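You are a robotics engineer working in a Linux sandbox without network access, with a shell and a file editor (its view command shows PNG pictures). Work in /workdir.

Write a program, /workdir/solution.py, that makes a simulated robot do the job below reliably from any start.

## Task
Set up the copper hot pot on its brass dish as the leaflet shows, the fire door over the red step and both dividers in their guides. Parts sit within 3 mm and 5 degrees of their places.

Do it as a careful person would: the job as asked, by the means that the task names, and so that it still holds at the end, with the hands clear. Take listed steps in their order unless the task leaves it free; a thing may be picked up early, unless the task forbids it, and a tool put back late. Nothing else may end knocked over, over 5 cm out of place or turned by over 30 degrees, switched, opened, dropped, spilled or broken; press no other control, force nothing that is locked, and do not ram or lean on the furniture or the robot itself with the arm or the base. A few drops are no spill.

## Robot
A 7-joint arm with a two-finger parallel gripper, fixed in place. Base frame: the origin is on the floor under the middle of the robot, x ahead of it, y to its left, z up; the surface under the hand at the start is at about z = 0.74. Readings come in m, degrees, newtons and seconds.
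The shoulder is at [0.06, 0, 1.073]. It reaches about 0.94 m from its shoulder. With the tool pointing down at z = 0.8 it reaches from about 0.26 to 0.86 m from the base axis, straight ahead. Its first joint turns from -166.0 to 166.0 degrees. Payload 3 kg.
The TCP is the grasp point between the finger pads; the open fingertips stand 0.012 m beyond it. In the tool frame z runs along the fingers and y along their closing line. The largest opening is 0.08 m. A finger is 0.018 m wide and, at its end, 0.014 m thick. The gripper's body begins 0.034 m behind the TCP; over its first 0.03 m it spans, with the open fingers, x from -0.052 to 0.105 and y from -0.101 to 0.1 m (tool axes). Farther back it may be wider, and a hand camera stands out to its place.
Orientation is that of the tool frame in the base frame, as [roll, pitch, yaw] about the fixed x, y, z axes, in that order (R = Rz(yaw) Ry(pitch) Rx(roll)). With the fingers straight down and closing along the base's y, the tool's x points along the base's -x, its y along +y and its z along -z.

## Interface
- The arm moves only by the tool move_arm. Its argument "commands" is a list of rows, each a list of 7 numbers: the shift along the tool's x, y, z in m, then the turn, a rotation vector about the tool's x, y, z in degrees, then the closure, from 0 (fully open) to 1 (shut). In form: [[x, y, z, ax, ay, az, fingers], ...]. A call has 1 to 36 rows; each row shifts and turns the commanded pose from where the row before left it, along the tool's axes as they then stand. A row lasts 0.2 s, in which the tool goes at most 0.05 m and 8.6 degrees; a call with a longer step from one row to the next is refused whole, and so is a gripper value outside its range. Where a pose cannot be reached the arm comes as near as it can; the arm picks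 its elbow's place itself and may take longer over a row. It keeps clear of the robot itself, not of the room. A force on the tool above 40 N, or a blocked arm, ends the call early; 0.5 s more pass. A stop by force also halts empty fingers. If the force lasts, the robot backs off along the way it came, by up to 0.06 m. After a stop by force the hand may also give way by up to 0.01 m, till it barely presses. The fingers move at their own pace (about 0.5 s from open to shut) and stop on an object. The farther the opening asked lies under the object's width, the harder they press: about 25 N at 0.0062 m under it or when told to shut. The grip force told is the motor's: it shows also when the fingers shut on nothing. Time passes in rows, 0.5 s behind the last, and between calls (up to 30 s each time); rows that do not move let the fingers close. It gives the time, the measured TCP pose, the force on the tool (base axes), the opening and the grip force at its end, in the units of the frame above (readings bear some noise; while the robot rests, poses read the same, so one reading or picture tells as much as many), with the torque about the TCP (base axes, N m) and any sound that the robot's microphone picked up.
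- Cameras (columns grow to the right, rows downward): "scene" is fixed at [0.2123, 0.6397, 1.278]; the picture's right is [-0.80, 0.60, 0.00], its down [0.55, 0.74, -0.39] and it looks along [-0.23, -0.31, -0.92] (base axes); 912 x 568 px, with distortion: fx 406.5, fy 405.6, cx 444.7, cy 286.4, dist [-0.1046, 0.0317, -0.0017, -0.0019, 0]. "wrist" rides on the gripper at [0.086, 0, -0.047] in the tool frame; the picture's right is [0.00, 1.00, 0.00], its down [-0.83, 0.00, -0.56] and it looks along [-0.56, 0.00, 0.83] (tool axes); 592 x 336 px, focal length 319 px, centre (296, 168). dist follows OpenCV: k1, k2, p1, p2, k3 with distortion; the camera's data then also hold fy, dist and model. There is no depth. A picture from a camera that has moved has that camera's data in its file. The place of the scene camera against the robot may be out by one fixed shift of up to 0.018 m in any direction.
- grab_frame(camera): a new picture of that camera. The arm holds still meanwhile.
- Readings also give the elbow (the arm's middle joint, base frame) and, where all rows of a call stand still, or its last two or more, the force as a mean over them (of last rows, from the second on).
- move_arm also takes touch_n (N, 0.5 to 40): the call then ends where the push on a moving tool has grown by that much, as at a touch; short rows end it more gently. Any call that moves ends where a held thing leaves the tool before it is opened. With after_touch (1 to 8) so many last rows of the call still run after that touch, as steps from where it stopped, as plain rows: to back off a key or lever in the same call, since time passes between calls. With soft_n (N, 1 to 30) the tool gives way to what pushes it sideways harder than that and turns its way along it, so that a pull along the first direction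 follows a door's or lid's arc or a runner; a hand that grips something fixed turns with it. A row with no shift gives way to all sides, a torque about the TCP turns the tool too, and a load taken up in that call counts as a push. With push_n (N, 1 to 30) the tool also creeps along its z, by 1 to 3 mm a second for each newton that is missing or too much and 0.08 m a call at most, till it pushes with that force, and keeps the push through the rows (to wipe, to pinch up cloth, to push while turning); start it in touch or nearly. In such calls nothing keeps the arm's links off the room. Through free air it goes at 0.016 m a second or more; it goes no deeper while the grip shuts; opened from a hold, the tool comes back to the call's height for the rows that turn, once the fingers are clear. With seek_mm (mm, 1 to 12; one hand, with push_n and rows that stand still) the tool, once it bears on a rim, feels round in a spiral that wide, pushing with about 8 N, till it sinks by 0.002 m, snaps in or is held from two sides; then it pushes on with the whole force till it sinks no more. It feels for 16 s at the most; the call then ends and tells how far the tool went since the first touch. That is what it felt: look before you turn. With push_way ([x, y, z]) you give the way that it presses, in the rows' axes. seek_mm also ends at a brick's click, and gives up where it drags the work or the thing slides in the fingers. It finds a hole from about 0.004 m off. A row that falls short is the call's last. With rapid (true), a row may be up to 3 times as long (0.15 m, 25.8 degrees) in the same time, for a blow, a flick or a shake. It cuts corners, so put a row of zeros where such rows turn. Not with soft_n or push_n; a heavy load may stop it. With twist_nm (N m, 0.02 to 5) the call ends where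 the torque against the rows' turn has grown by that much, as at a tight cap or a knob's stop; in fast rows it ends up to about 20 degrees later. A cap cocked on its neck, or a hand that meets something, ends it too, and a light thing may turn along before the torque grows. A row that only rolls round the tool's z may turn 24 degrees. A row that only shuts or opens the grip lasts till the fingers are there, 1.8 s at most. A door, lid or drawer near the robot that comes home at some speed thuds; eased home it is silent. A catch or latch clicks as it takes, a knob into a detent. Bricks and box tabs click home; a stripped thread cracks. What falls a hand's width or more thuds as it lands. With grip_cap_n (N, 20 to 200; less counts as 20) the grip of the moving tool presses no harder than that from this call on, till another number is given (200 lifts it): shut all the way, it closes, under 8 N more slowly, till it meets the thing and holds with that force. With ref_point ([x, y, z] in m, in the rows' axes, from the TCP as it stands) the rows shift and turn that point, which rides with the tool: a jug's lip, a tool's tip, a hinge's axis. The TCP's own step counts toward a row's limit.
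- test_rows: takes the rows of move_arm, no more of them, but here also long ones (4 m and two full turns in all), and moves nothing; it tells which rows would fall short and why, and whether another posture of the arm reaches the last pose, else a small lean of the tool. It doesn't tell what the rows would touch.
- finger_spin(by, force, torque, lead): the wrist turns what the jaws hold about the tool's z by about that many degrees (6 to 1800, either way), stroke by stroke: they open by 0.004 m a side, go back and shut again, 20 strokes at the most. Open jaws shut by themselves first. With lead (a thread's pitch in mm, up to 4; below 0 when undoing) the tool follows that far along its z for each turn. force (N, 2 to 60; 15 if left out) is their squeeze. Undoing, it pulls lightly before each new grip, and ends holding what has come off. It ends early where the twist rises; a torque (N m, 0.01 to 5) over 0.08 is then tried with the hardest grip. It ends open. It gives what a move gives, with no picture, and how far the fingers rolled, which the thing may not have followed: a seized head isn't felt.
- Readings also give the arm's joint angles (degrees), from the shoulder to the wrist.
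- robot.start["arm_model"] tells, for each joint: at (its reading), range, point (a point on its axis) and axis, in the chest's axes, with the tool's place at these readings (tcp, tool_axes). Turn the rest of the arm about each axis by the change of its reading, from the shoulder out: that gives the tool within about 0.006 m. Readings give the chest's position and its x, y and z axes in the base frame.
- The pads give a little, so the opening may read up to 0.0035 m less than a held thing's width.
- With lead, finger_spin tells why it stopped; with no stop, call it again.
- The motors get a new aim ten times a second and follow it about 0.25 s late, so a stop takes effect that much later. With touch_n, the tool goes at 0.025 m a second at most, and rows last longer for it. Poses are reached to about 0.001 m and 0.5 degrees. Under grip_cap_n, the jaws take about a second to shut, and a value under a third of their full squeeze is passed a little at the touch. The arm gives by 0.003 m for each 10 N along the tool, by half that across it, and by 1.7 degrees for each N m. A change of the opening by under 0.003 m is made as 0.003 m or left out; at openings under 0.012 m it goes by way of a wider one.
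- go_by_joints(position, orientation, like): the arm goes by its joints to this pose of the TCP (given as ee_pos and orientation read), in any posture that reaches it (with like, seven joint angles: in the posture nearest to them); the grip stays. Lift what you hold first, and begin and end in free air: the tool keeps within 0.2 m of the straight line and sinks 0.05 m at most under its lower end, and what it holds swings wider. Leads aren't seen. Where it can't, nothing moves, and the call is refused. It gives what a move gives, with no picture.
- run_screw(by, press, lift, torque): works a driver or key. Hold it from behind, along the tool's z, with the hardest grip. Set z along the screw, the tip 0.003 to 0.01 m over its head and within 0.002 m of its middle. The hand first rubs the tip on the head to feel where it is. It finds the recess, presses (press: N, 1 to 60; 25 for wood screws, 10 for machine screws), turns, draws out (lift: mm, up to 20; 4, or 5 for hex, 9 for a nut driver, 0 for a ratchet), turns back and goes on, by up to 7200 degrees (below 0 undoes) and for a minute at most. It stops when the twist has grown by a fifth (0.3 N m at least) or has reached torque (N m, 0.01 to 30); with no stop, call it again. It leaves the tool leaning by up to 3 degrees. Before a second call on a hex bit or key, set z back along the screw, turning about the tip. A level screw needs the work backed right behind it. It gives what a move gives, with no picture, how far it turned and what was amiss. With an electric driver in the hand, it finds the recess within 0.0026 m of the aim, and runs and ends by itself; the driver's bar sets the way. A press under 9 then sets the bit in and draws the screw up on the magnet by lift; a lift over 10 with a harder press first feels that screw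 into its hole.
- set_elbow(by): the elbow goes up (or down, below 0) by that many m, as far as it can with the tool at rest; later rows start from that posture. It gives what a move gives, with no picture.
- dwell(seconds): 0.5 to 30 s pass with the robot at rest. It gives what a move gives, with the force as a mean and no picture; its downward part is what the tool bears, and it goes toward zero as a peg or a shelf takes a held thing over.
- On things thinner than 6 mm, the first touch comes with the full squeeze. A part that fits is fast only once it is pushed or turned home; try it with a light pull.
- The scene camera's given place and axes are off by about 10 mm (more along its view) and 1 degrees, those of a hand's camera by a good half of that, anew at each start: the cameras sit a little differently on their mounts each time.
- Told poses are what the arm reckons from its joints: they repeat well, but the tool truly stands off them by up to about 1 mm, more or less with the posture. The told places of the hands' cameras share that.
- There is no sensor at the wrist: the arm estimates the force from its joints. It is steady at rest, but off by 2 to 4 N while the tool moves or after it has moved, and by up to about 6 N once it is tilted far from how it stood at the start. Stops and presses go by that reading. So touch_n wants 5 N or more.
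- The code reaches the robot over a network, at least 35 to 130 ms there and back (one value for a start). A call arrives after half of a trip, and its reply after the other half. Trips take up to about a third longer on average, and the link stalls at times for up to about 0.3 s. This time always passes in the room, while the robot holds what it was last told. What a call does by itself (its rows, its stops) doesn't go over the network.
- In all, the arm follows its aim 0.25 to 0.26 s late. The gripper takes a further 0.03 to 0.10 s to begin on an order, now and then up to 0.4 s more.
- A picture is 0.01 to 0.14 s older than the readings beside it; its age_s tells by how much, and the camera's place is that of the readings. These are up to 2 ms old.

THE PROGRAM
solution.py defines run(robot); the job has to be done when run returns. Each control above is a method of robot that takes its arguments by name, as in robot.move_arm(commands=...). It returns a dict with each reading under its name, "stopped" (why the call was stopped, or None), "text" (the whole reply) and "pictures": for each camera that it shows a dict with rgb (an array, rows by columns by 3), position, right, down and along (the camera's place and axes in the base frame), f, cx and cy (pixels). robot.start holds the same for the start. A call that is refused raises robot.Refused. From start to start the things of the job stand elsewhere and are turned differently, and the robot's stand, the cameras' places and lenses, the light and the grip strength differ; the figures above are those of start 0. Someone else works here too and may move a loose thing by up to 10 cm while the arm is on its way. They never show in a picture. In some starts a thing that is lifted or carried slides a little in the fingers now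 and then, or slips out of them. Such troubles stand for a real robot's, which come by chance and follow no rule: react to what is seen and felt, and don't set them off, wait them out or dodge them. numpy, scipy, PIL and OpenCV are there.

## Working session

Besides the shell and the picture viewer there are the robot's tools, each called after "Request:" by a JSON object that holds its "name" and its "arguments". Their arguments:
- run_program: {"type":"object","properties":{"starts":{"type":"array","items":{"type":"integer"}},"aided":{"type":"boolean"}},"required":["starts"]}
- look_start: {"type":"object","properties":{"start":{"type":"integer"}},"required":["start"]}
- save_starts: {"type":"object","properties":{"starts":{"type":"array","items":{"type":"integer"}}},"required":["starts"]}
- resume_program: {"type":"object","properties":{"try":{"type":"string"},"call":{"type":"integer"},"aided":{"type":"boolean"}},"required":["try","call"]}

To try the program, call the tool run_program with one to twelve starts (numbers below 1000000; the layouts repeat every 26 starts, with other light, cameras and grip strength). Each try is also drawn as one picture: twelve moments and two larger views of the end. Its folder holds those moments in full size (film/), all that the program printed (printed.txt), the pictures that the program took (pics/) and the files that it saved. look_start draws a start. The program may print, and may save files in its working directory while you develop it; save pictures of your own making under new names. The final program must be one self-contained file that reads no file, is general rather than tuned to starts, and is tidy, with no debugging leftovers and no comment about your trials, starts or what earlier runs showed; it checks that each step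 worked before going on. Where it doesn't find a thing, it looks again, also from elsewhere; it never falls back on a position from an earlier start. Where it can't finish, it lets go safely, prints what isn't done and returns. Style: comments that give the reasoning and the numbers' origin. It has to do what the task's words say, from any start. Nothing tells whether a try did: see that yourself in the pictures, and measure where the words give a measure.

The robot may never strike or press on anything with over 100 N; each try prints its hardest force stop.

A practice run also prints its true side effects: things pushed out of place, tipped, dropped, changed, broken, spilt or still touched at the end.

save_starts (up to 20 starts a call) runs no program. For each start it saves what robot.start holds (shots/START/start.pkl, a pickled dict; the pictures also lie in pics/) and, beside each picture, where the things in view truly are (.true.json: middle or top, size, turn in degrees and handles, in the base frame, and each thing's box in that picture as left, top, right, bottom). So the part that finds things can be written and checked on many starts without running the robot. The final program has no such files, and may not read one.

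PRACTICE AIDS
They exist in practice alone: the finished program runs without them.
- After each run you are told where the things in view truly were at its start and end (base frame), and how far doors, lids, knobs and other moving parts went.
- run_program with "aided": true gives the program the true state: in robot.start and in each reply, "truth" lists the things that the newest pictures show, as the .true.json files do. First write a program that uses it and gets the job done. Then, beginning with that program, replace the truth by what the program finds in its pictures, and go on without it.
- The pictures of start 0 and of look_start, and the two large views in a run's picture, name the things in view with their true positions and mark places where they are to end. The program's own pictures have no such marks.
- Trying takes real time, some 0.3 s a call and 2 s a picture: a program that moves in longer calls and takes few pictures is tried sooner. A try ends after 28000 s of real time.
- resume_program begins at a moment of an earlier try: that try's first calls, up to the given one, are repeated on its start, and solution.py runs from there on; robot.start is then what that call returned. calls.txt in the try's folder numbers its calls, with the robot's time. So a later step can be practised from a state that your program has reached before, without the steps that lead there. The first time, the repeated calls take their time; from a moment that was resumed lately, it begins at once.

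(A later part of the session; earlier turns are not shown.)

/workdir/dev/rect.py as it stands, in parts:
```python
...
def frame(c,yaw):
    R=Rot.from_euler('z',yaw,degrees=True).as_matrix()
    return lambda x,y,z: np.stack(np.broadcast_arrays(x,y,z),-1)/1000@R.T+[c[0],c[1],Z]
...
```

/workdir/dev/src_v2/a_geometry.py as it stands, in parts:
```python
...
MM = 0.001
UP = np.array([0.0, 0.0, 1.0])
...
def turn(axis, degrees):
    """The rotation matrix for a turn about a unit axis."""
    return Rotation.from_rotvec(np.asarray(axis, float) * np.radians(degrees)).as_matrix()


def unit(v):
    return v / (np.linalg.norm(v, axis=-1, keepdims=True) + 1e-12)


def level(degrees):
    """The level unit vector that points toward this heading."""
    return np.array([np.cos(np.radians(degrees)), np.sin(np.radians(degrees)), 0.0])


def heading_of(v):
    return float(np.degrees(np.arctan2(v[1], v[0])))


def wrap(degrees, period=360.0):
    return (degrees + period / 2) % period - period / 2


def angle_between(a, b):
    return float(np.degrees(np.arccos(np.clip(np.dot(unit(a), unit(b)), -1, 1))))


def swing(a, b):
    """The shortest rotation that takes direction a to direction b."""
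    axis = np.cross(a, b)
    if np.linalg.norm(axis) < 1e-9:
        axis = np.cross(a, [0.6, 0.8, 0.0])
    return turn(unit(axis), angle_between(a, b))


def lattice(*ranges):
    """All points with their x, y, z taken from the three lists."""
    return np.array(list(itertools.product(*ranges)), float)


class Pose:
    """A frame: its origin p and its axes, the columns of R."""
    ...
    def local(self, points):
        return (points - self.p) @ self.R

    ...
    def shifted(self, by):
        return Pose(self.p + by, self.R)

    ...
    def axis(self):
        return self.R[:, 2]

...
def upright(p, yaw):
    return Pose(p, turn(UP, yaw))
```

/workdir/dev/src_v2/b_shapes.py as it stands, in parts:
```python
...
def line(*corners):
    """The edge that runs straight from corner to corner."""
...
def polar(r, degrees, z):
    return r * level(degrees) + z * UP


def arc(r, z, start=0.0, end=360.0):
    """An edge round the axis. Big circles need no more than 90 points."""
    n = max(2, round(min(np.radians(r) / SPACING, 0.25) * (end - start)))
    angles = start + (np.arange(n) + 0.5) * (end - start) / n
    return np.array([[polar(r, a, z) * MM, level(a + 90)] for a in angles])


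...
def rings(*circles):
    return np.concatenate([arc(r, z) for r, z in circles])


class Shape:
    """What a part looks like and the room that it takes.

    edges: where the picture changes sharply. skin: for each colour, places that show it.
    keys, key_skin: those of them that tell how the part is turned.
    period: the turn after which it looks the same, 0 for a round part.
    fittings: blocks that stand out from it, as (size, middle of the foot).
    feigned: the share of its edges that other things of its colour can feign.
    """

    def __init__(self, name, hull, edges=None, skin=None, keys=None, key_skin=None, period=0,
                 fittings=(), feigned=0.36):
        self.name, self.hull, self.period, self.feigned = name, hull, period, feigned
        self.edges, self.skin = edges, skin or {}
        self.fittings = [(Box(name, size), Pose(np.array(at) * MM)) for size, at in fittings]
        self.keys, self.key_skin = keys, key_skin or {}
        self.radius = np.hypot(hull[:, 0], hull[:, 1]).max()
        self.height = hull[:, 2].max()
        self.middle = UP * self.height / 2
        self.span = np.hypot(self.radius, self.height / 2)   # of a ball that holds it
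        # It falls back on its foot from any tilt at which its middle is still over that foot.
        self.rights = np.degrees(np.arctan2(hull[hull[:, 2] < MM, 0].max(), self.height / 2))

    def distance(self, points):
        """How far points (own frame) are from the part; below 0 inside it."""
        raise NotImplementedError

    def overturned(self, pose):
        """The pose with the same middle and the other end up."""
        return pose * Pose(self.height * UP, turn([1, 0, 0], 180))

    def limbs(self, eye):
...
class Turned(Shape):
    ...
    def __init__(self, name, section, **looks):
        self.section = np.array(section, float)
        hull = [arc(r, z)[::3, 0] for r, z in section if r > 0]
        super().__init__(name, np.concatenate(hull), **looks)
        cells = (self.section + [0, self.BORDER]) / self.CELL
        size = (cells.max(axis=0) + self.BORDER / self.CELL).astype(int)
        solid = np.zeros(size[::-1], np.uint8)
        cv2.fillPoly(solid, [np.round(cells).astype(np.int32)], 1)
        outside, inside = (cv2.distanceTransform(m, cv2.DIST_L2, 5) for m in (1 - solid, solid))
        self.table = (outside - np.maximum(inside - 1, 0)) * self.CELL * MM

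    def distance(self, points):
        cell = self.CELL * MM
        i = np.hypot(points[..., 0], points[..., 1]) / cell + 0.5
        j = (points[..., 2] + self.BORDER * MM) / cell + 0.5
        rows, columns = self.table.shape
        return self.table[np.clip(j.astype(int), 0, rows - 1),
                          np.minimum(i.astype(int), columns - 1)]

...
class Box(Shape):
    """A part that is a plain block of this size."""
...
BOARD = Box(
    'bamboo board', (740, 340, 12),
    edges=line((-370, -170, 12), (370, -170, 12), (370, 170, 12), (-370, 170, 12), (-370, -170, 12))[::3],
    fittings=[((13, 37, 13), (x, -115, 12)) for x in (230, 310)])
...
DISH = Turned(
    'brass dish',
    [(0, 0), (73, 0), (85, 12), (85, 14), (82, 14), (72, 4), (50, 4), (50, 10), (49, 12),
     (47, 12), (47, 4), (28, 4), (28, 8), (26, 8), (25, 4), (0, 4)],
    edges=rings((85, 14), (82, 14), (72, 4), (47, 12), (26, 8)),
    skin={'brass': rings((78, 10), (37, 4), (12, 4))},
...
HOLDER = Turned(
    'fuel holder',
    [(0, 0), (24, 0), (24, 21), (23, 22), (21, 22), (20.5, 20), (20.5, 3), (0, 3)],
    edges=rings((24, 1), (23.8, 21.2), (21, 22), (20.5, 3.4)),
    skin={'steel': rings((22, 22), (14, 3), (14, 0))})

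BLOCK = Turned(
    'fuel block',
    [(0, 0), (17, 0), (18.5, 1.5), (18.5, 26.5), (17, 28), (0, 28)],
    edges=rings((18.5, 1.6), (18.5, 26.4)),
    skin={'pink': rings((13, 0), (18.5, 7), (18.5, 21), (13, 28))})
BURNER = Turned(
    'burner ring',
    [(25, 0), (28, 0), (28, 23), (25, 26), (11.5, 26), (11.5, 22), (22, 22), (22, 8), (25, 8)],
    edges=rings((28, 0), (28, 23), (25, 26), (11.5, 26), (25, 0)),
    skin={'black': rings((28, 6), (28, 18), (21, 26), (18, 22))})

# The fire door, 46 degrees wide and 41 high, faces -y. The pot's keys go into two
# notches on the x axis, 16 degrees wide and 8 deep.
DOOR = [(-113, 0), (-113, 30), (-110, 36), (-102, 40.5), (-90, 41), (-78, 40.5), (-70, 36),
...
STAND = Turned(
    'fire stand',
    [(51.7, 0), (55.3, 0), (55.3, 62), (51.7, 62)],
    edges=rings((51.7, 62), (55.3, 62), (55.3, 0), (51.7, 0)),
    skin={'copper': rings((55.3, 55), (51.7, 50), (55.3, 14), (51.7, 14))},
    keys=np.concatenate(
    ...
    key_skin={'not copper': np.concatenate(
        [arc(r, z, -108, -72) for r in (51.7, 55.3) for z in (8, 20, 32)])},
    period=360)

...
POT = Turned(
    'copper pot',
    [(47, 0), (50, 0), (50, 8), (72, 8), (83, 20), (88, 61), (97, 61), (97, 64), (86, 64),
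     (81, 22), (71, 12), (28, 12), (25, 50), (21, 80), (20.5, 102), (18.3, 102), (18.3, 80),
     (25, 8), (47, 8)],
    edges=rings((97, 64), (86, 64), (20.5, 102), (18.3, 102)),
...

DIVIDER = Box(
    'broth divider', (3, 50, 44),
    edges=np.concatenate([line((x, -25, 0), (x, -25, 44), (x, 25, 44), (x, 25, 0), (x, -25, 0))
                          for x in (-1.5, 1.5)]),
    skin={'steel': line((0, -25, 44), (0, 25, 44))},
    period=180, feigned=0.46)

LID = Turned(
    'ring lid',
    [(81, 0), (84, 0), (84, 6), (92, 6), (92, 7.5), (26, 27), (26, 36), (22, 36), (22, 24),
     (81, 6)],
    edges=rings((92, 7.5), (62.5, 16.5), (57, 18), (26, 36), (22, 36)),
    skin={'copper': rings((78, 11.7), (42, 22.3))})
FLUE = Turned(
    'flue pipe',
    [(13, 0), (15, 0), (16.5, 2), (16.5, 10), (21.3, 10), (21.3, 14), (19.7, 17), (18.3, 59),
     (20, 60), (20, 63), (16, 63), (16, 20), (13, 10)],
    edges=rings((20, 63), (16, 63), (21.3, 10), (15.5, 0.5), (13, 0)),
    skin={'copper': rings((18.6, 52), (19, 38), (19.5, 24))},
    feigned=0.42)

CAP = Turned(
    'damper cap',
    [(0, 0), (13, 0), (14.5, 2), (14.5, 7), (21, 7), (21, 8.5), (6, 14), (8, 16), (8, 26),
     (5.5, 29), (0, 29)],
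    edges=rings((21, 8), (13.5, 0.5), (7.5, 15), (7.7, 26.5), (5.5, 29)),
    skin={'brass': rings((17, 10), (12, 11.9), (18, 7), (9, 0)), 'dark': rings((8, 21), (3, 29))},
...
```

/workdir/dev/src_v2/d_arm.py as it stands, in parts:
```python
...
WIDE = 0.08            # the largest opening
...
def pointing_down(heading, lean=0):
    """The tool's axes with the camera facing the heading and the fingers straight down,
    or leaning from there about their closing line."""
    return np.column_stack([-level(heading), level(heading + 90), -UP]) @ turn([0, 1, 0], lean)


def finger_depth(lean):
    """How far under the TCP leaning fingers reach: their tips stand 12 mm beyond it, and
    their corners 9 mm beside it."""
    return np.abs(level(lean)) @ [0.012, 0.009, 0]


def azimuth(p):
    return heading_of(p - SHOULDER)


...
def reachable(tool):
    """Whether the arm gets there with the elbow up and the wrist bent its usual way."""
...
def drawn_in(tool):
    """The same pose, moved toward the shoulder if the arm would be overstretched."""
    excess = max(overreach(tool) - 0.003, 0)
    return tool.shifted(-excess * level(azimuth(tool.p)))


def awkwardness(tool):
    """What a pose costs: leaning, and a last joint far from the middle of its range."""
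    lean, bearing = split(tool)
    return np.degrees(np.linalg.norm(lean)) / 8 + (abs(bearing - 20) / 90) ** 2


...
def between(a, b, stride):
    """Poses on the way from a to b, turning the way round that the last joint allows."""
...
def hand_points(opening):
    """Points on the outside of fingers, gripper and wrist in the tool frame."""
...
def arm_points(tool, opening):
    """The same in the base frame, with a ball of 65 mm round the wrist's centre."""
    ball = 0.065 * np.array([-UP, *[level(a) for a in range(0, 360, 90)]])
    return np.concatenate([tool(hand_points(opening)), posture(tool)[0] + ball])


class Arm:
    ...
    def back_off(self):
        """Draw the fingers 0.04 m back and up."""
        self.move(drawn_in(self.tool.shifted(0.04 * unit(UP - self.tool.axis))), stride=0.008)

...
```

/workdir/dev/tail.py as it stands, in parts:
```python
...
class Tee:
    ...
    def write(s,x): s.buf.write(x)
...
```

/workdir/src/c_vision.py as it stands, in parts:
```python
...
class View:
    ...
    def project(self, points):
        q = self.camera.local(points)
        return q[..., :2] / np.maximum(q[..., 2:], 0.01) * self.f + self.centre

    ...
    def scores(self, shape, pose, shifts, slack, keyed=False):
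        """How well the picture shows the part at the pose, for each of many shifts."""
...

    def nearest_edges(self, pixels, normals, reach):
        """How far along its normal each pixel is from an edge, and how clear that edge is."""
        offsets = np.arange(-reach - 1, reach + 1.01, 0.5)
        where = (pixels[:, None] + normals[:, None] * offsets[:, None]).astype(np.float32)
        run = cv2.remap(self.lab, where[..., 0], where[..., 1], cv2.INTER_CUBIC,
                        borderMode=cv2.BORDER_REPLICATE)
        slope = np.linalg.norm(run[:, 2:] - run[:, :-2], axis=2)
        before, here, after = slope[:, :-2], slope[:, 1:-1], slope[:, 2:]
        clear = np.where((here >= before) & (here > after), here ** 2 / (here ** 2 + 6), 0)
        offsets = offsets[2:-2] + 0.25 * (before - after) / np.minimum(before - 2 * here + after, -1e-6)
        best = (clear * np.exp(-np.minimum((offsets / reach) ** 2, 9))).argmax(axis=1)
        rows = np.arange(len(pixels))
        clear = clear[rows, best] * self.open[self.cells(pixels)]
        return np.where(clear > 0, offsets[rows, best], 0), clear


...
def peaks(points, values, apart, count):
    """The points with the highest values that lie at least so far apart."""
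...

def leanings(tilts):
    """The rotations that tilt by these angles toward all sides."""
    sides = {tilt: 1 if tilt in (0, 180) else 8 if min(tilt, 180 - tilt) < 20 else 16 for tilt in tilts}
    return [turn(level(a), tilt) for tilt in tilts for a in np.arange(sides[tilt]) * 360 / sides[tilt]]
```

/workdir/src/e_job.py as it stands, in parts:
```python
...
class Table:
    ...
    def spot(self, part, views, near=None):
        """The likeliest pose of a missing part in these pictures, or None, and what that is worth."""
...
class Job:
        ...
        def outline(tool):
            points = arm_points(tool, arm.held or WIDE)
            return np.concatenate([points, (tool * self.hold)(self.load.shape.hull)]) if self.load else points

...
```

View /tmp/a.png

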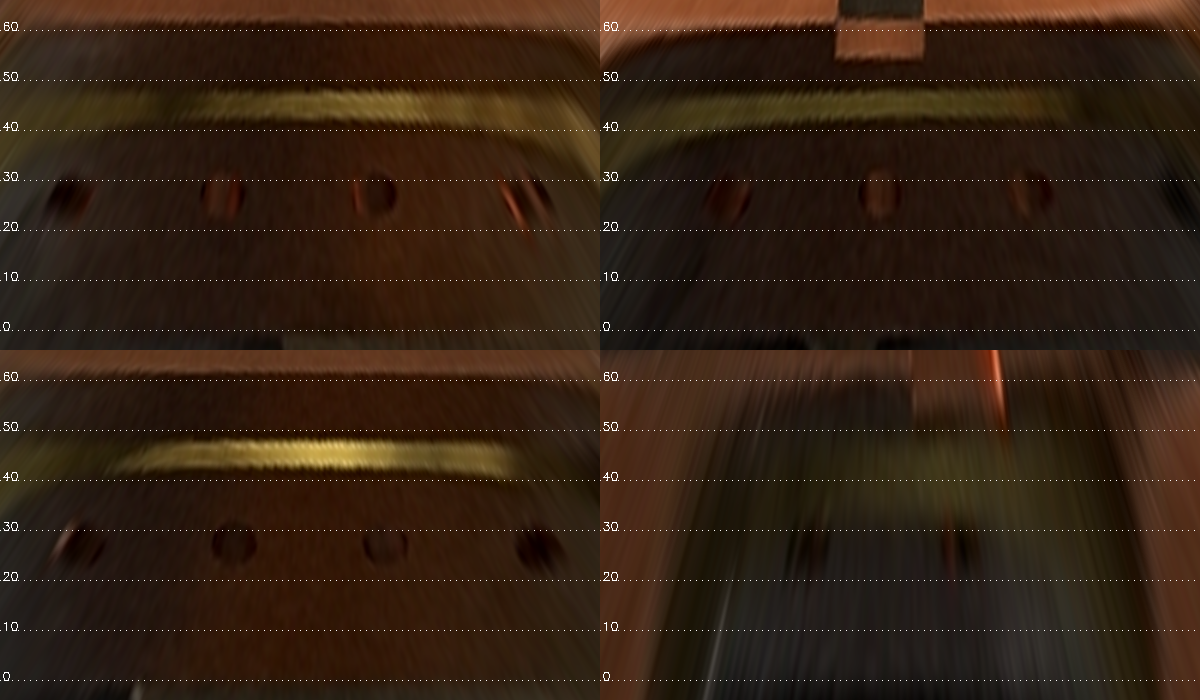

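```bash
cd /workdir && python3 --version && python3 - <<'EOF'
def edit(p):
    global s,path
    path=p; s=open(p).read()
def rep(a,b):
    global s
    assert s.count(a)==1,(s.count(a),a)
    s=s.replace(a,b)
def save(): open(path,'w').write(s)

edit('/workdir/src/b_shapes.py')
rep('''    feigned: the share of its edges that other things of its colour can feign.
''','''    feigned: the share of its edges that other things of its colour can feign.
    flips: the turns about its x axis after which it looks much the same.
''')
rep('''                 fittings=(), feigned=0.36):
        self.name, self.hull, self.period, self.feigned = name, hull, period, feigned
        self.edges, self.skin = edges, skin or {}
''','''                 fittings=(), feigned=0.36, flips=()):
        self.name, self.hull, self.period, self.feigned = name, hull, period, feigned
        self.edges, self.skin, self.flips = edges, skin or {}, flips
''')
rep('''    def overturned(self, pose):
        """The pose with the same middle and the other end up."""
        return pose * Pose(self.height * UP, turn([1, 0, 0], 180))
''','''    def posed(self, middle, R):
        """The pose that has its middle at this point."""
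        return Pose(middle - R @ self.middle, R)

    def flipped(self, pose, degrees=180):
        return self.posed(pose(self.middle), pose.R @ turn([1, 0, 0], degrees))
''')
rep('''        hull = [arc(r, z)[::3, 0] for r, z in section if r > 0]
''','''        outline = [np.linspace(a, b, int(np.linalg.norm(b - a) / 20) + 1, endpoint=False)
                   for a, b in zip(self.section, np.roll(self.section, -1, axis=0))]
        hull = [arc(r, z)[::3, 0] for r, z in np.concatenate(outline) if r > 0]
''')
rep("""    skin={'steel': rings((22, 22), (14, 3), (14, 0))})""","""    skin={'steel': rings((22, 22), (14, 3), (14, 0))},
    flips=[180])""")
rep("""    skin={'black': rings((28, 6), (28, 18), (21, 26), (18, 22))})""","""    skin={'black': rings((28, 6), (28, 18), (21, 26), (18, 22))},
    flips=[180])""")
rep("""    edges=rings((51.7, 62), (55.3, 62), (55.3, 0), (51.7, 0)),""","""    edges=rings((51.7, 62), (55.3, 62), (55.5, 47.7), (56, 44), (55.3, 0), (51.7, 0)),""")
rep("""# notches on the x axis, 16 degrees wide and 8 deep.""","""# notches on the x axis, 16 degrees wide and 8 deep. A brass band runs round over the door.""")
rep("""for z in (8, 20, 32)])},
    period=360)""","""for z in (8, 20, 32)])},
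    period=360, flips=[180])""")
rep('''DIVIDER = Box(
    'broth divider', (3, 50, 44),
    edges=np.concatenate([line((x, -25, 0), (x, -25, 44), (x, 25, 44), (x, 25, 0), (x, -25, 0))
                          for x in (-1.5, 1.5)]),
    skin={'steel': line((0, -25, 44), (0, 25, 44))},
    period=180, feigned=0.46)''','''# The corners at its foot are cut off.
PLATE = [(-17, 0), (17, 0), (25, 8), (25, 42.5), (23.5, 44), (-23.5, 44), (-25, 42.5), (-25, 8), (-17, 0)]
DIVIDER = Box(
    'broth divider', (3, 50, 44),
    edges=np.concatenate([line(*[(x, y, z) for y, z in PLATE]) for x in (-1.5, 1.5)]),
    skin={'steel': line((0, -24, 44), (0, 24, 44))},
    period=180, feigned=0.46, flips=[90, 180, 270])''')
rep("    feigned=0.42)","    feigned=0.42, flips=[180])")
save()

edit('/workdir/src/c_vision.py')
rep('''    def nearest_edges(self''','''    def scan(self, shape, R, middles):
        """Rough scores for the part, turned by R, with its middle at each of many far-flung points."""
        seen = self.open[self.cells(self.project(middles))]
        centre = middles[seen if seen.any() else ~seen].mean(axis=0)
        self.blockers = []
        return self.scores(shape, shape.posed(centre, R), middles - centre, 0.006)

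    def nearest_edges(self''')
i=s.index('def leanings(')
s=s[:i]+'''def leanings(tilts, apart):
    """The rotations that tilt by these angles toward all sides, about so many degrees apart."""
    sides = {tilt: max(round(360 * np.sin(np.radians(tilt)) / apart), 1) for tilt in tilts}
    return [turn(level(a), tilt) for tilt in tilts for a in np.arange(sides[tilt]) * 360 / sides[tilt]]


'''
save()

edit('/workdir/src/d_arm.py')
rep('''        """Draw the fingers 0.04 m back and up."""
        self.move(drawn_in(self.tool.shifted(0.04 * unit(UP - self.tool.axis))), stride=0.008)''','''        """Draw the fingers 0.04 m back."""
        self.move(drawn_in(self.tool.shifted(-0.04 * self.tool.axis)), stride=0.008)''')
save()
EOF
cat > src/e_leaflet.py <<'EOF'
# ---------------------------------------------------------------- the leaflet

class Grip:
    """A way to hold a part: the tool's pose in the part's frame, and the part's width there.

    cost tells how poor a hold it is, in the units of awkwardness.
    """

    def __init__(self, tool, width, cost=0.0):
        self.tool, self.width = tool, width
        self.lean = angle_between(tool.axis, -UP)
        self.cost = cost + self.lean / 6
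        # The fingers go round a thin wall with 5 mm a side, round other things with 9 mm.
        self.opening = min(width + (0.018 if width > 0.01 else 0.011), WIDE)


class Part:
    """A part and its place in the leaflet. Lengths are given in mm.

    base, seat: the part that it goes on, and where its foot then is in that part's frame.
    entry: how far over its seat it may first touch. fall: how far it may drop into its seat
    where the hand cannot go all the way. width, tip: its width where it is held, and how
    near to its foot the fingertips come. waist: the height and width at which it can be
    held from any side, should it have fallen over.
    """

    def __init__(self, shape, base=None, seat=(0, 0, 0), entry=0, fall=0, width=0, tip=0, waist=()):
        self.shape, self.name, self.base = shape, shape.name, base
        self.seat, self.waist = Pose(np.array(seat) * MM), np.array(waist) * MM
        self.entry, self.fall, self.width, self.tip = entry * MM, fall * MM, width * MM, tip * MM
        self.pose = None      # where it is, as far as is known
        self.last = None      # where its middle was when it last went missing
        self.misses = []      # places that a close look found empty
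        self.searches = 0     # since it was last seen closely
        self.placed = False

    @property
    def middle(self):
        return self.pose(self.shape.middle)

    def lose(self):
        if self.last is None or not self.searches:
            self.last = self.middle
        self.pose, self.placed = None, False

    def suppose(self, pose, plan, *arguments):
        """What the plan would give if the part had this pose."""
        real, self.pose = self.pose, pose
        found = plan(*arguments)
        self.pose = real
        return found

    def headings(self):
        """The camera's headings round a round part, beginning with a level closing line."""
        return heading_of(self.pose.R[2]) + np.arange(0, 360, 15)

    def grips(self):
        """The grips from above, with which it can be put in."""
        if self.shape is STAND:
            # Too wide for the jaws: pinch its wall, 30 degrees or more away from the notches.
            holds = [(polar(0.0535, a, 0), a + side, 0) for a in range(0, 360, 15)
                     if abs(wrap(a, 180)) >= 30 for side in (-90, 90)]
        elif self.shape is DIVIDER:
            # Off its middle or nearer to its top, if the hand needs that to pass the chimney.
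            holds = [(np.array([0, y, z]) * MM, a, abs(y) / 8 + z / 5)
                     for a in (90, 270) for y in (0, -8, 8, -15, 15) for z in (0, 6, 12)]
        else:
            holds = [(np.zeros(3), a, 0) for a in self.headings()]
        return [Grip(Pose(at + UP * (self.tip + finger_depth(lean)), pointing_down(heading, lean)), self.width, cost)
                for at, heading, cost in holds for lean in range(-48, 49, 8)]

    def rescue_grips(self):
        """The other grips, with which it can be turned up again."""
        if self.shape is STAND:
            # Its wall from the foot, or else from rim to rim; both away from the door.
            by_foot = [Grip(STAND.flipped(Pose()) * grip.tool, grip.width) for grip in self.grips()
                       if abs(wrap(heading_of(grip.tool.p) - 90)) > 40]
            across = [Grip(Pose(polar(0.053, a, 0.031), np.column_stack([s * level(a + 90), -s * UP, -level(a)])), 0.062)
                      for a in range(0, 360, 15) if abs(wrap(a, 180)) >= 30 and abs(wrap(a + 90)) > 40 for s in (-1, 1)]
            return by_foot + across
        if self.shape is DIVIDER:
            # By two edges, from one face, with the fingers' corners level with the other face.
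            grips = []
            for face, spin, lean in itertools.product((-90, 90), (0, 90, 180, 270), range(-60, 61, 5)):
                R = turn([0, 1, 0], face) @ pointing_down(spin, lean)
                x = np.sign(face) * (finger_depth(lean) - 1.7 * MM)
                grips += [Grip(Pose([x, 0, z], R), 0.044 if spin % 180 else 0.05, z / 0.01)
                          for z in ([0.022] if spin % 180 else [0.03, 0.037])]
            return grips
        if not len(self.waist):
            return []
        height, width = self.waist
        axes = [pointing_down(a, lean) for a in self.headings() for lean in range(-160, 161, 8)]
        return [Grip(Pose(height * UP - back * R[:, 2], R), width, back / 0.008)
                for R in axes for back in (0, 0.004, 0.008)]

    def attitudes(self):
        """The ways in which it may be turned: a few at first, and all once it has gone missing.

        They lie so close that no point of the part is more than about 8 mm off.
        """
        if self.last is None:
            return leanings([0, 6, 12], 8) if self.shape.radius > 0.05 else leanings([0, 14, 28, 90], 16)
        if self.shape is DIVIDER:
            return [R @ turn(UP, a) @ turn([0, 1, 0], 90) for R in leanings(range(0, 91, 15), 20)
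                    for a in range(0, 90, 15)]
        if self.shape.radius > 0.05:
            # The pot rolls back on its foot from any tilt. A lid on its back cannot be taken.
            return leanings(range(0, 91, 10), 11) if self.shape is STAND else leanings(range(0, 65, 8), 9)
        return leanings(range(0, 181, 18), 20)

    def place(self):
        """Its seat on its base. Each seat has over 1 mm of play, and up to 0.7 mm of that
        goes toward the dish's axis, so that errors do not add up along the stack."""
        base, dish = self.base.pose, self.base
        while dish.base:
            dish = dish.base
        back = (dish.pose.p - base.p) * [1, 1, 0]
        back = back * min(1, 0.7 * MM / (np.linalg.norm(back) + 1e-9))
        yaw = dish.pose.yaw + wrap(base.yaw - dish.pose.yaw, 180) * bool(self.base.shape.period)
        return upright(base.p + back, yaw) * self.seat

    def goals(self):
        """The poses in which it counts as seated."""
        place = self.place()
        return [place * upright((0, 0, 0), a) for a in range(0, 360, self.shape.period or 15)]

    def seated(self):
        """Whether it is within the task's 3 mm and 5 degrees, less a margin for the measuring."""
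        if not self.base:
            return True
        place, period = self.place(), self.shape.period
        off = np.linalg.norm(place.local(self.middle) - self.shape.middle)
        turned = abs(wrap(self.pose.yaw - place.yaw, period)) if period else 0
        return off < 0.0028 and self.pose.tilt < 4.5 and turned < 4


def leaflet():
    """The parts in the order of the leaflet's steps."""
    dish = Part(DISH)
    holder = Part(HOLDER, dish, (0, 0, 4), entry=4, width=48, tip=10, waist=(11, 48))
    block = Part(BLOCK, holder, (0, 0, 3.5), entry=19, fall=8, width=37, tip=18.5, waist=(14, 37))
    burner = Part(BURNER, holder, (0, 0, 14), entry=17, width=56, tip=10, waist=(12, 56))
    stand = Part(STAND, dish, (0, 0, 4), entry=13, width=4, tip=43)
    pot = Part(POT, stand, (0, 0, 54), entry=8, width=42, tip=81)
    near, far = (Part(DIVIDER, pot, (0, y, 12), entry=38, fall=22, width=3, tip=24) for y in (-54, 54))
    lid = Part(LID, pot, (0, 0, 58), entry=44, width=52, tip=28)
    flue = Part(FLUE, pot, (0, 0, 92), entry=10, width=38, tip=37, waist=(34, 39))
    cap = Part(CAP, flue, (0, 0, 56.5), entry=7, width=16, tip=15, waist=(8, 42))
    return [dish, holder, block, burner, stand, pot, near, far, lid, flue, cap]


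EOF
cat > src/f_table.py <<'EOF'
# ---------------------------------------------------------------- the table

class Table:
    """The board, what is known to stand on it, and the room that this leaves."""

    WALL = -0.52   # in the board's frame; the true wall is some 0.05 m farther left

    def __init__(self):
        self.parts = leaflet()
        self.dish = self.parts[0]
        self.board = None   # its pose; its foot is the table's top
        self.racks = []     # the poses of dividers in the racks

    @property
    def top(self):
        """The height of the board's top."""
        return self.board.p[2] + BOARD.height

    def things(self, *but):
        """The shapes and poses of all that stands on the board, but for these parts."""
        found = [(shape, self.board * place) for shape, place in BOARD.fittings]
        for part in self.parts:
            if part.pose and part not in but:
                found.append((part.shape, part.pose))
                found += [(shape, part.pose * place) for shape, place in part.shape.fittings]
        return found

    def room(self, points, but=None):
        """How far the points are from the nearest thing, leaving out one part."""
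        x, y, z = self.board.local(points).T
        # The table's top, the wall, and the leaflet, which stands 0.03 m behind the board's
        # left half and leans back.
        gaps = [z.min(), x.min() - self.WALL, np.maximum(0.2 + 0.3 * z - y, x - 0.1).min()]
        for shape, pose in [(BOARD, self.board)] + self.things(but):
            rough = np.linalg.norm(points - pose(shape.middle), axis=1) - shape.span
            near = rough < 0.03
            gaps.append(shape.distance(pose.local(points[near])).min() if near.any() else rough.min())
        return min(gaps)

    def hand_room(self, tool, opening, but=None):
        return self.room(arm_points(tool, opening), but)

    def passage(self, tool, opening, but):
        """The hand's room on its ways to and from a pose: along its fingers, and straight up."""
        return min(self.hand_room(tool.shifted(rise * UP - back * tool.axis), opening, but)
                   for back, rise in ((0.02, 0), (0.045, 0), (0.045, 0.04), (0, 0.02), (0, 0.045), (0, 0.07)))

    def relief(self, but):
        """A function that gives the height of what lies under points, leaving out one part."""
        pitch, corner = 0.003, np.array([-0.66, -0.39])
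        cells = lattice(np.arange(0, 1.32, pitch) + corner[0], np.arange(0, 0.78, pitch) + corner[1], [0])
        heights = (np.abs(cells[:, :2]) < BOARD.half[:2]).all(axis=1) * BOARD.height
        cells, rises = self.board(cells), np.arange(0, 0.26, 0.002)
        for shape, pose in self.things(but):
            near = np.linalg.norm((cells - pose(shape.middle))[:, :2], axis=1) < shape.span
            solid = shape.distance(pose.local(cells[near, None] + UP * rises[:, None])) < pitch / 2
            heights[near] = np.maximum(heights[near], (rises * solid).max(axis=1) - MM)
        heights = heights.reshape(-1, len(np.arange(0, 0.78, pitch))) + self.board.p[2]

        def height(points):
            index = np.round((self.board.local(points)[..., :2] - corner) / pitch).astype(int)
            return heights[tuple(np.moveaxis(np.clip(index, 0, np.array(heights.shape) - 1), -1, 0))]
        return height

    def free_spots(self, part, near):
        """Poses in which a part may be stood on the board: roomy ones near a point first."""
        if part.shape is DIVIDER:
            return [rack for rack in self.racks if self.room(rack([[0, 0, 0.03]]), part) > 0.01]
        places = lattice(np.arange(-0.36, 0.37, 0.015), np.arange(-0.165, 0.17, 0.015), [BOARD.height])
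        places = self.board(places[(np.abs(places[:, :2]) < BOARD.half[:2] - min(part.shape.span, 0.05)).all(axis=1)])
        gaps = np.full(len(places), 0.05)
        for shape, pose in self.things(part):
            middle = pose(shape.middle)
            radius = np.linalg.norm((pose(shape.hull) - middle)[:, :2], axis=1).max()
            gaps = np.minimum(gaps, np.linalg.norm((places - middle)[:, :2], axis=1) - radius - part.shape.span)
        worth = np.where(gaps > 0.005, 4 * gaps - np.linalg.norm(places - near, axis=1), -np.inf)
        return [Pose(p) for p in peaks(places, worth, 0.05, 12)]

    # ------------------------------------------------------------ ways through the air

    def lowest(self, points):
        """How far the points must be over their present height to pass all things by 15 mm."""
        least = self.top + 0.015 - points[:, 2].min()
        rise = least + 0.28
        while rise > least:
            spare = self.room(points + rise * UP) - 0.015
            if spare < 0.003:
                return rise
            rise -= spare
        return least

    def route(self, start, goal, outline, load=None, bow=0.0, skew=1.0):
        """Poses that lead over the things between two poses, and what that route costs.

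        outline gives the points of the hand and its load for a pose. bow bends the route to
        one side, most of all early or late by skew. A load is kept as low as may be, and the
        cost is how far and how awkwardly it would fall, summed along the way.
        """
        way = between(start, goal, 0.025)
        shares = np.arange(1, len(way) + 1) / len(way)
        aside = bow * level(heading_of(goal.p - start.p) + 90)
        way = [tool.shifted(aside * np.sin(np.pi * share ** skew)) for tool, share in zip(way, shares)]
        way = [start] + [tool.shifted(self.board.R[:, 0] * max(
            self.WALL + 0.02 - self.board.local(outline(tool))[:, 0].min(), 0)) for tool in way]
        own = np.array([tool.p[2] for tool in way])
        ground = own + [self.top - outline(tool)[:, 2].min() for tool in way]
        clear = own + [self.lowest(outline(tool)) for tool in way]
        # Parts up to 29 mm high are passed over wherever someone may have put them.
        unknown = max([0.029] + [p.shape.height for p in self.parts if not p.pose and p is not load])
        need = np.maximum(clear, ground + unknown + 0.011)
        need = np.maximum(need, np.maximum(np.r_[need[1:], 0], np.r_[0, need[:-1]]))
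        keep = [0, -1] if load else slice(None)
        need[keep] = np.maximum(need, own)[keep]
        # No dipping between two high stretches.
        heights = np.minimum(np.maximum.accumulate(need), np.maximum.accumulate(need[::-1])[::-1])
        way = [Pose([*tool.p[:2], z], tool.R) for tool, z in zip(way, heights)]
        places = self.board.local(np.array([tool.p for tool in way]))
        astray = (np.abs(places[:, :2]) > BOARD.half[:2] - 0.03).any(axis=1) * 0.1
        risk = heights + clear - 2 * ground + astray + [bool(bow) and not reachable(tool) for tool in way]
        cost = risk[1:] @ np.linalg.norm(np.diff(places[:, :2], axis=0), axis=1)
        return [drawn_in(tool) for tool in way] + [goal], cost


# ---------------------------------------------------------------- planning moves

# Take the part with the grip and lower it to the goal, or so far short of it. It may first
# touch at the height entry over the goal; that is 0 on the open board.
Move = collections.namedtuple('Move', 'part grip goal entry short')


def first(count, things):
    return list(itertools.islice(things, count))


class Planner:
    """Works out moves on the table as it is known."""

    def __init__(self, table):
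        self.table = table

    def move_to(self, part, grip, goals, entry=0.0, fall=0.0, spare=0.0):
        """The Move to the best of the goals, or None. The hand must pass all things by spare."""
        table = self.table
        goals = [goal for goal in goals
                 if all(reachable(goal.shifted(rise * UP) * grip.tool) for rise in (0, max(entry, 0.015) + 0.02))]
        goals.sort(key=lambda goal: awkwardness(goal * grip.tool))
        for short, goal in itertools.product(np.arange(0, fall + MM / 2, MM), goals):
            tool = goal.shifted(short * UP) * grip.tool
            if (all(table.hand_room(tool, width, part) > 0.5 * MM for width in (grip.opening, grip.width))
                    and table.passage(tool, grip.opening, part) > spare):
                return Move(part, grip, goal, entry, short)
        return None

    def standing(self, part, grip, spots):
        """The Move that stands a part, held like this, on one of the spots."""
        shape = part.shape
        if shape is DIVIDER:
            # A rack is 13 mm high. Half of that holds it while it slides down the rest.
            goals = [spot * upright((0, 0, 0), a) for spot in spots for a in (0, 180)]
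            return self.move_to(part, grip, goals, 0.014, 0.007, 0.003) if grip.lean < 66 else None
        # Where the hand cannot lean so far, a squat part may be let go on the edge of its
        # foot, at up to two thirds of the tilt from which it rights itself.
        for tilt in np.arange(0, min(shape.rights * 2 / 3, grip.lean + 1), 6):
            R = turn(unit(np.cross(grip.tool.axis, -UP)), tilt)
            if grip.lean - tilt < 66:
                move = self.resting(part, grip, R, ([(spot.p, a) for a in range(0, 360, 30)] for spot in spots))
                if move:
                    return move
        return None

    def lying(self, part, grip, poses):
        """The Move that lays a part, held like this, on its side as one of these poses does."""
        down = grip.tool.axis * [1, part.shape is not DIVIDER, 0]
        if np.linalg.norm(down) < 0.5:
            return None
        R = swing(unit(down), -UP)
        return self.resting(part, grip, R, ([(pose(part.shape.middle), heading_of(pose.axis) - heading_of(R[:, 2]))]
                                            for pose in poses))

    def resting(self, part, grip, R, choices):
        """The Move that rests a part, tipped by R, on the board. Each choice lists places and yaws."""
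        tipped = part.shape.posed(np.zeros(3), R)
        tipped = tipped.shifted(-UP * tipped(part.shape.hull)[:, 2].min())
        lack = -(tipped * grip.tool)(hand_points(grip.opening))[:, 2].min()
        # Held by its edges, a divider is let go a little over the board.
        fall = 0.002 * (part.shape is DIVIDER)
        for choice in choices if lack < fall - 0.5 * MM else ():
            goals = [upright([*place[:2], self.table.top], yaw) * tipped for place, yaw in choice]
            move = self.move_to(part, grip, goals, 0.0, fall, 0.008)
            if move:
                return move
        return None

    def best_move(self, part, grips, onward):
        """The handiest Move with one of the grips, or None. onward gives the Move for a grip."""
        def usable(grip):
            tool, points = part.pose * grip.tool, hand_points(grip.opening)
            return (tool.axis[2] < -0.5 and abs(tool.R[2, 1]) < 0.75 and reachable(tool)
                    and part.shape.distance(grip.tool(points[points[:, 2] < -0.03])).min() > 0.002)

        least, best = np.inf, None
        priced = [(awkwardness(part.pose * grip.tool) + grip.cost, grip) for grip in grips if usable(grip)]
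        for cost, grip in sorted(priced, key=lambda pair: pair[0]):
            if cost >= least:
                break
            tool = part.pose * grip.tool
            room = self.table.hand_room(tool, grip.opening, part)
            room = min(room, self.table.passage(tool, grip.opening, part)) if room > 0 else room
            # Places are known to about 1.5 mm. So 3 mm of room cost as much as a lean of
            # 14 degrees or a fall of 12 mm into the seat, and 8 mm cost nothing.
            cost += max(8 - room / MM, 0) ** 2 / 6
            move = room > 0 and cost < least and onward(grip)
            if move:
                # Letting go of a tilted part is a risk too.
                cost += move.short / 0.003 + (move.goal.tilt / 4 if move.goal.tilt < 80 else 0)
                least, best = (cost, move) if cost < least else (least, best)
        # The block is the same at both ends, so either will do for its top.
        return best

    def move_in(self, part):
        """The Move that takes a part straight to its seat."""
        goals = part.goals()
        return self.best_move(part, part.grips(), lambda grip: self.move_to(part, grip, goals, part.entry, part.fall))

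    def move_up(self, part, spots):
        """The Move that stands a part on one of the spots."""
        return self.best_move(part, part.grips() + part.rescue_grips(), lambda grip: self.standing(part, grip, spots))

    def move_round(self, part, spots):
        """The Move that lays a part on its side, so turned that it can then be stood up."""
        @functools.lru_cache
        def poses():
            places = [spot.p for spot in self.table.free_spots(Part(FLUE), part.middle)[:4]]
            # It is easiest to take with its top toward the robot and a little to one side.
            lying = (part.shape.posed(place, turn(UP, azimuth(place) + bearing) @ turn([0, 1, 0], 90))
                     for bearing in (120, 150, 90, 225, 60, 270) for place in places)
            lying = (pose.shifted(UP * (self.table.top - pose(part.shape.hull)[:, 2].min())) for pose in lying)
            return first(3, (pose for pose in lying if self.table.room(pose(part.shape.hull), part) > -MM
                             and part.suppose(pose, self.move_up, part, spots)))
        return self.best_move(part, part.rescue_grips() + part.grips(), lambda grip: self.lying(part, grip, poses()))

    def own_move(self, part, direct=True):
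        """The Move that puts a part in, or else stands or turns it so that this can follow."""
        move = direct and self.move_in(part)
        if not move:
            spots = self.table.free_spots(part, part.middle)
            spots = first(4, (spot for spot in spots if part.suppose(spot, self.move_in, part)))
            move = spots and (self.move_up(part, spots) or self.move_round(part, spots))
        return move

    def make_room(self, part):
        """The Move that takes a loose neighbour out of a part's way."""
        others = [p for p in self.table.parts if p.pose and not p.placed and p is not part and p.shape is not DIVIDER]
        for other in sorted(others, key=lambda p: p.shape.distance(p.pose.local(part.middle))):
            if other.suppose(None, self.own_move, part):
                spots = self.table.free_spots(other, other.middle + 0.1 * unit(other.middle - part.middle))
                move = self.move_up(other, first(2, (s for s in spots if other.suppose(s, self.own_move, part))))
                if move:
                    return move
        return None


EOF
```

```text
Python 3.13.15
```

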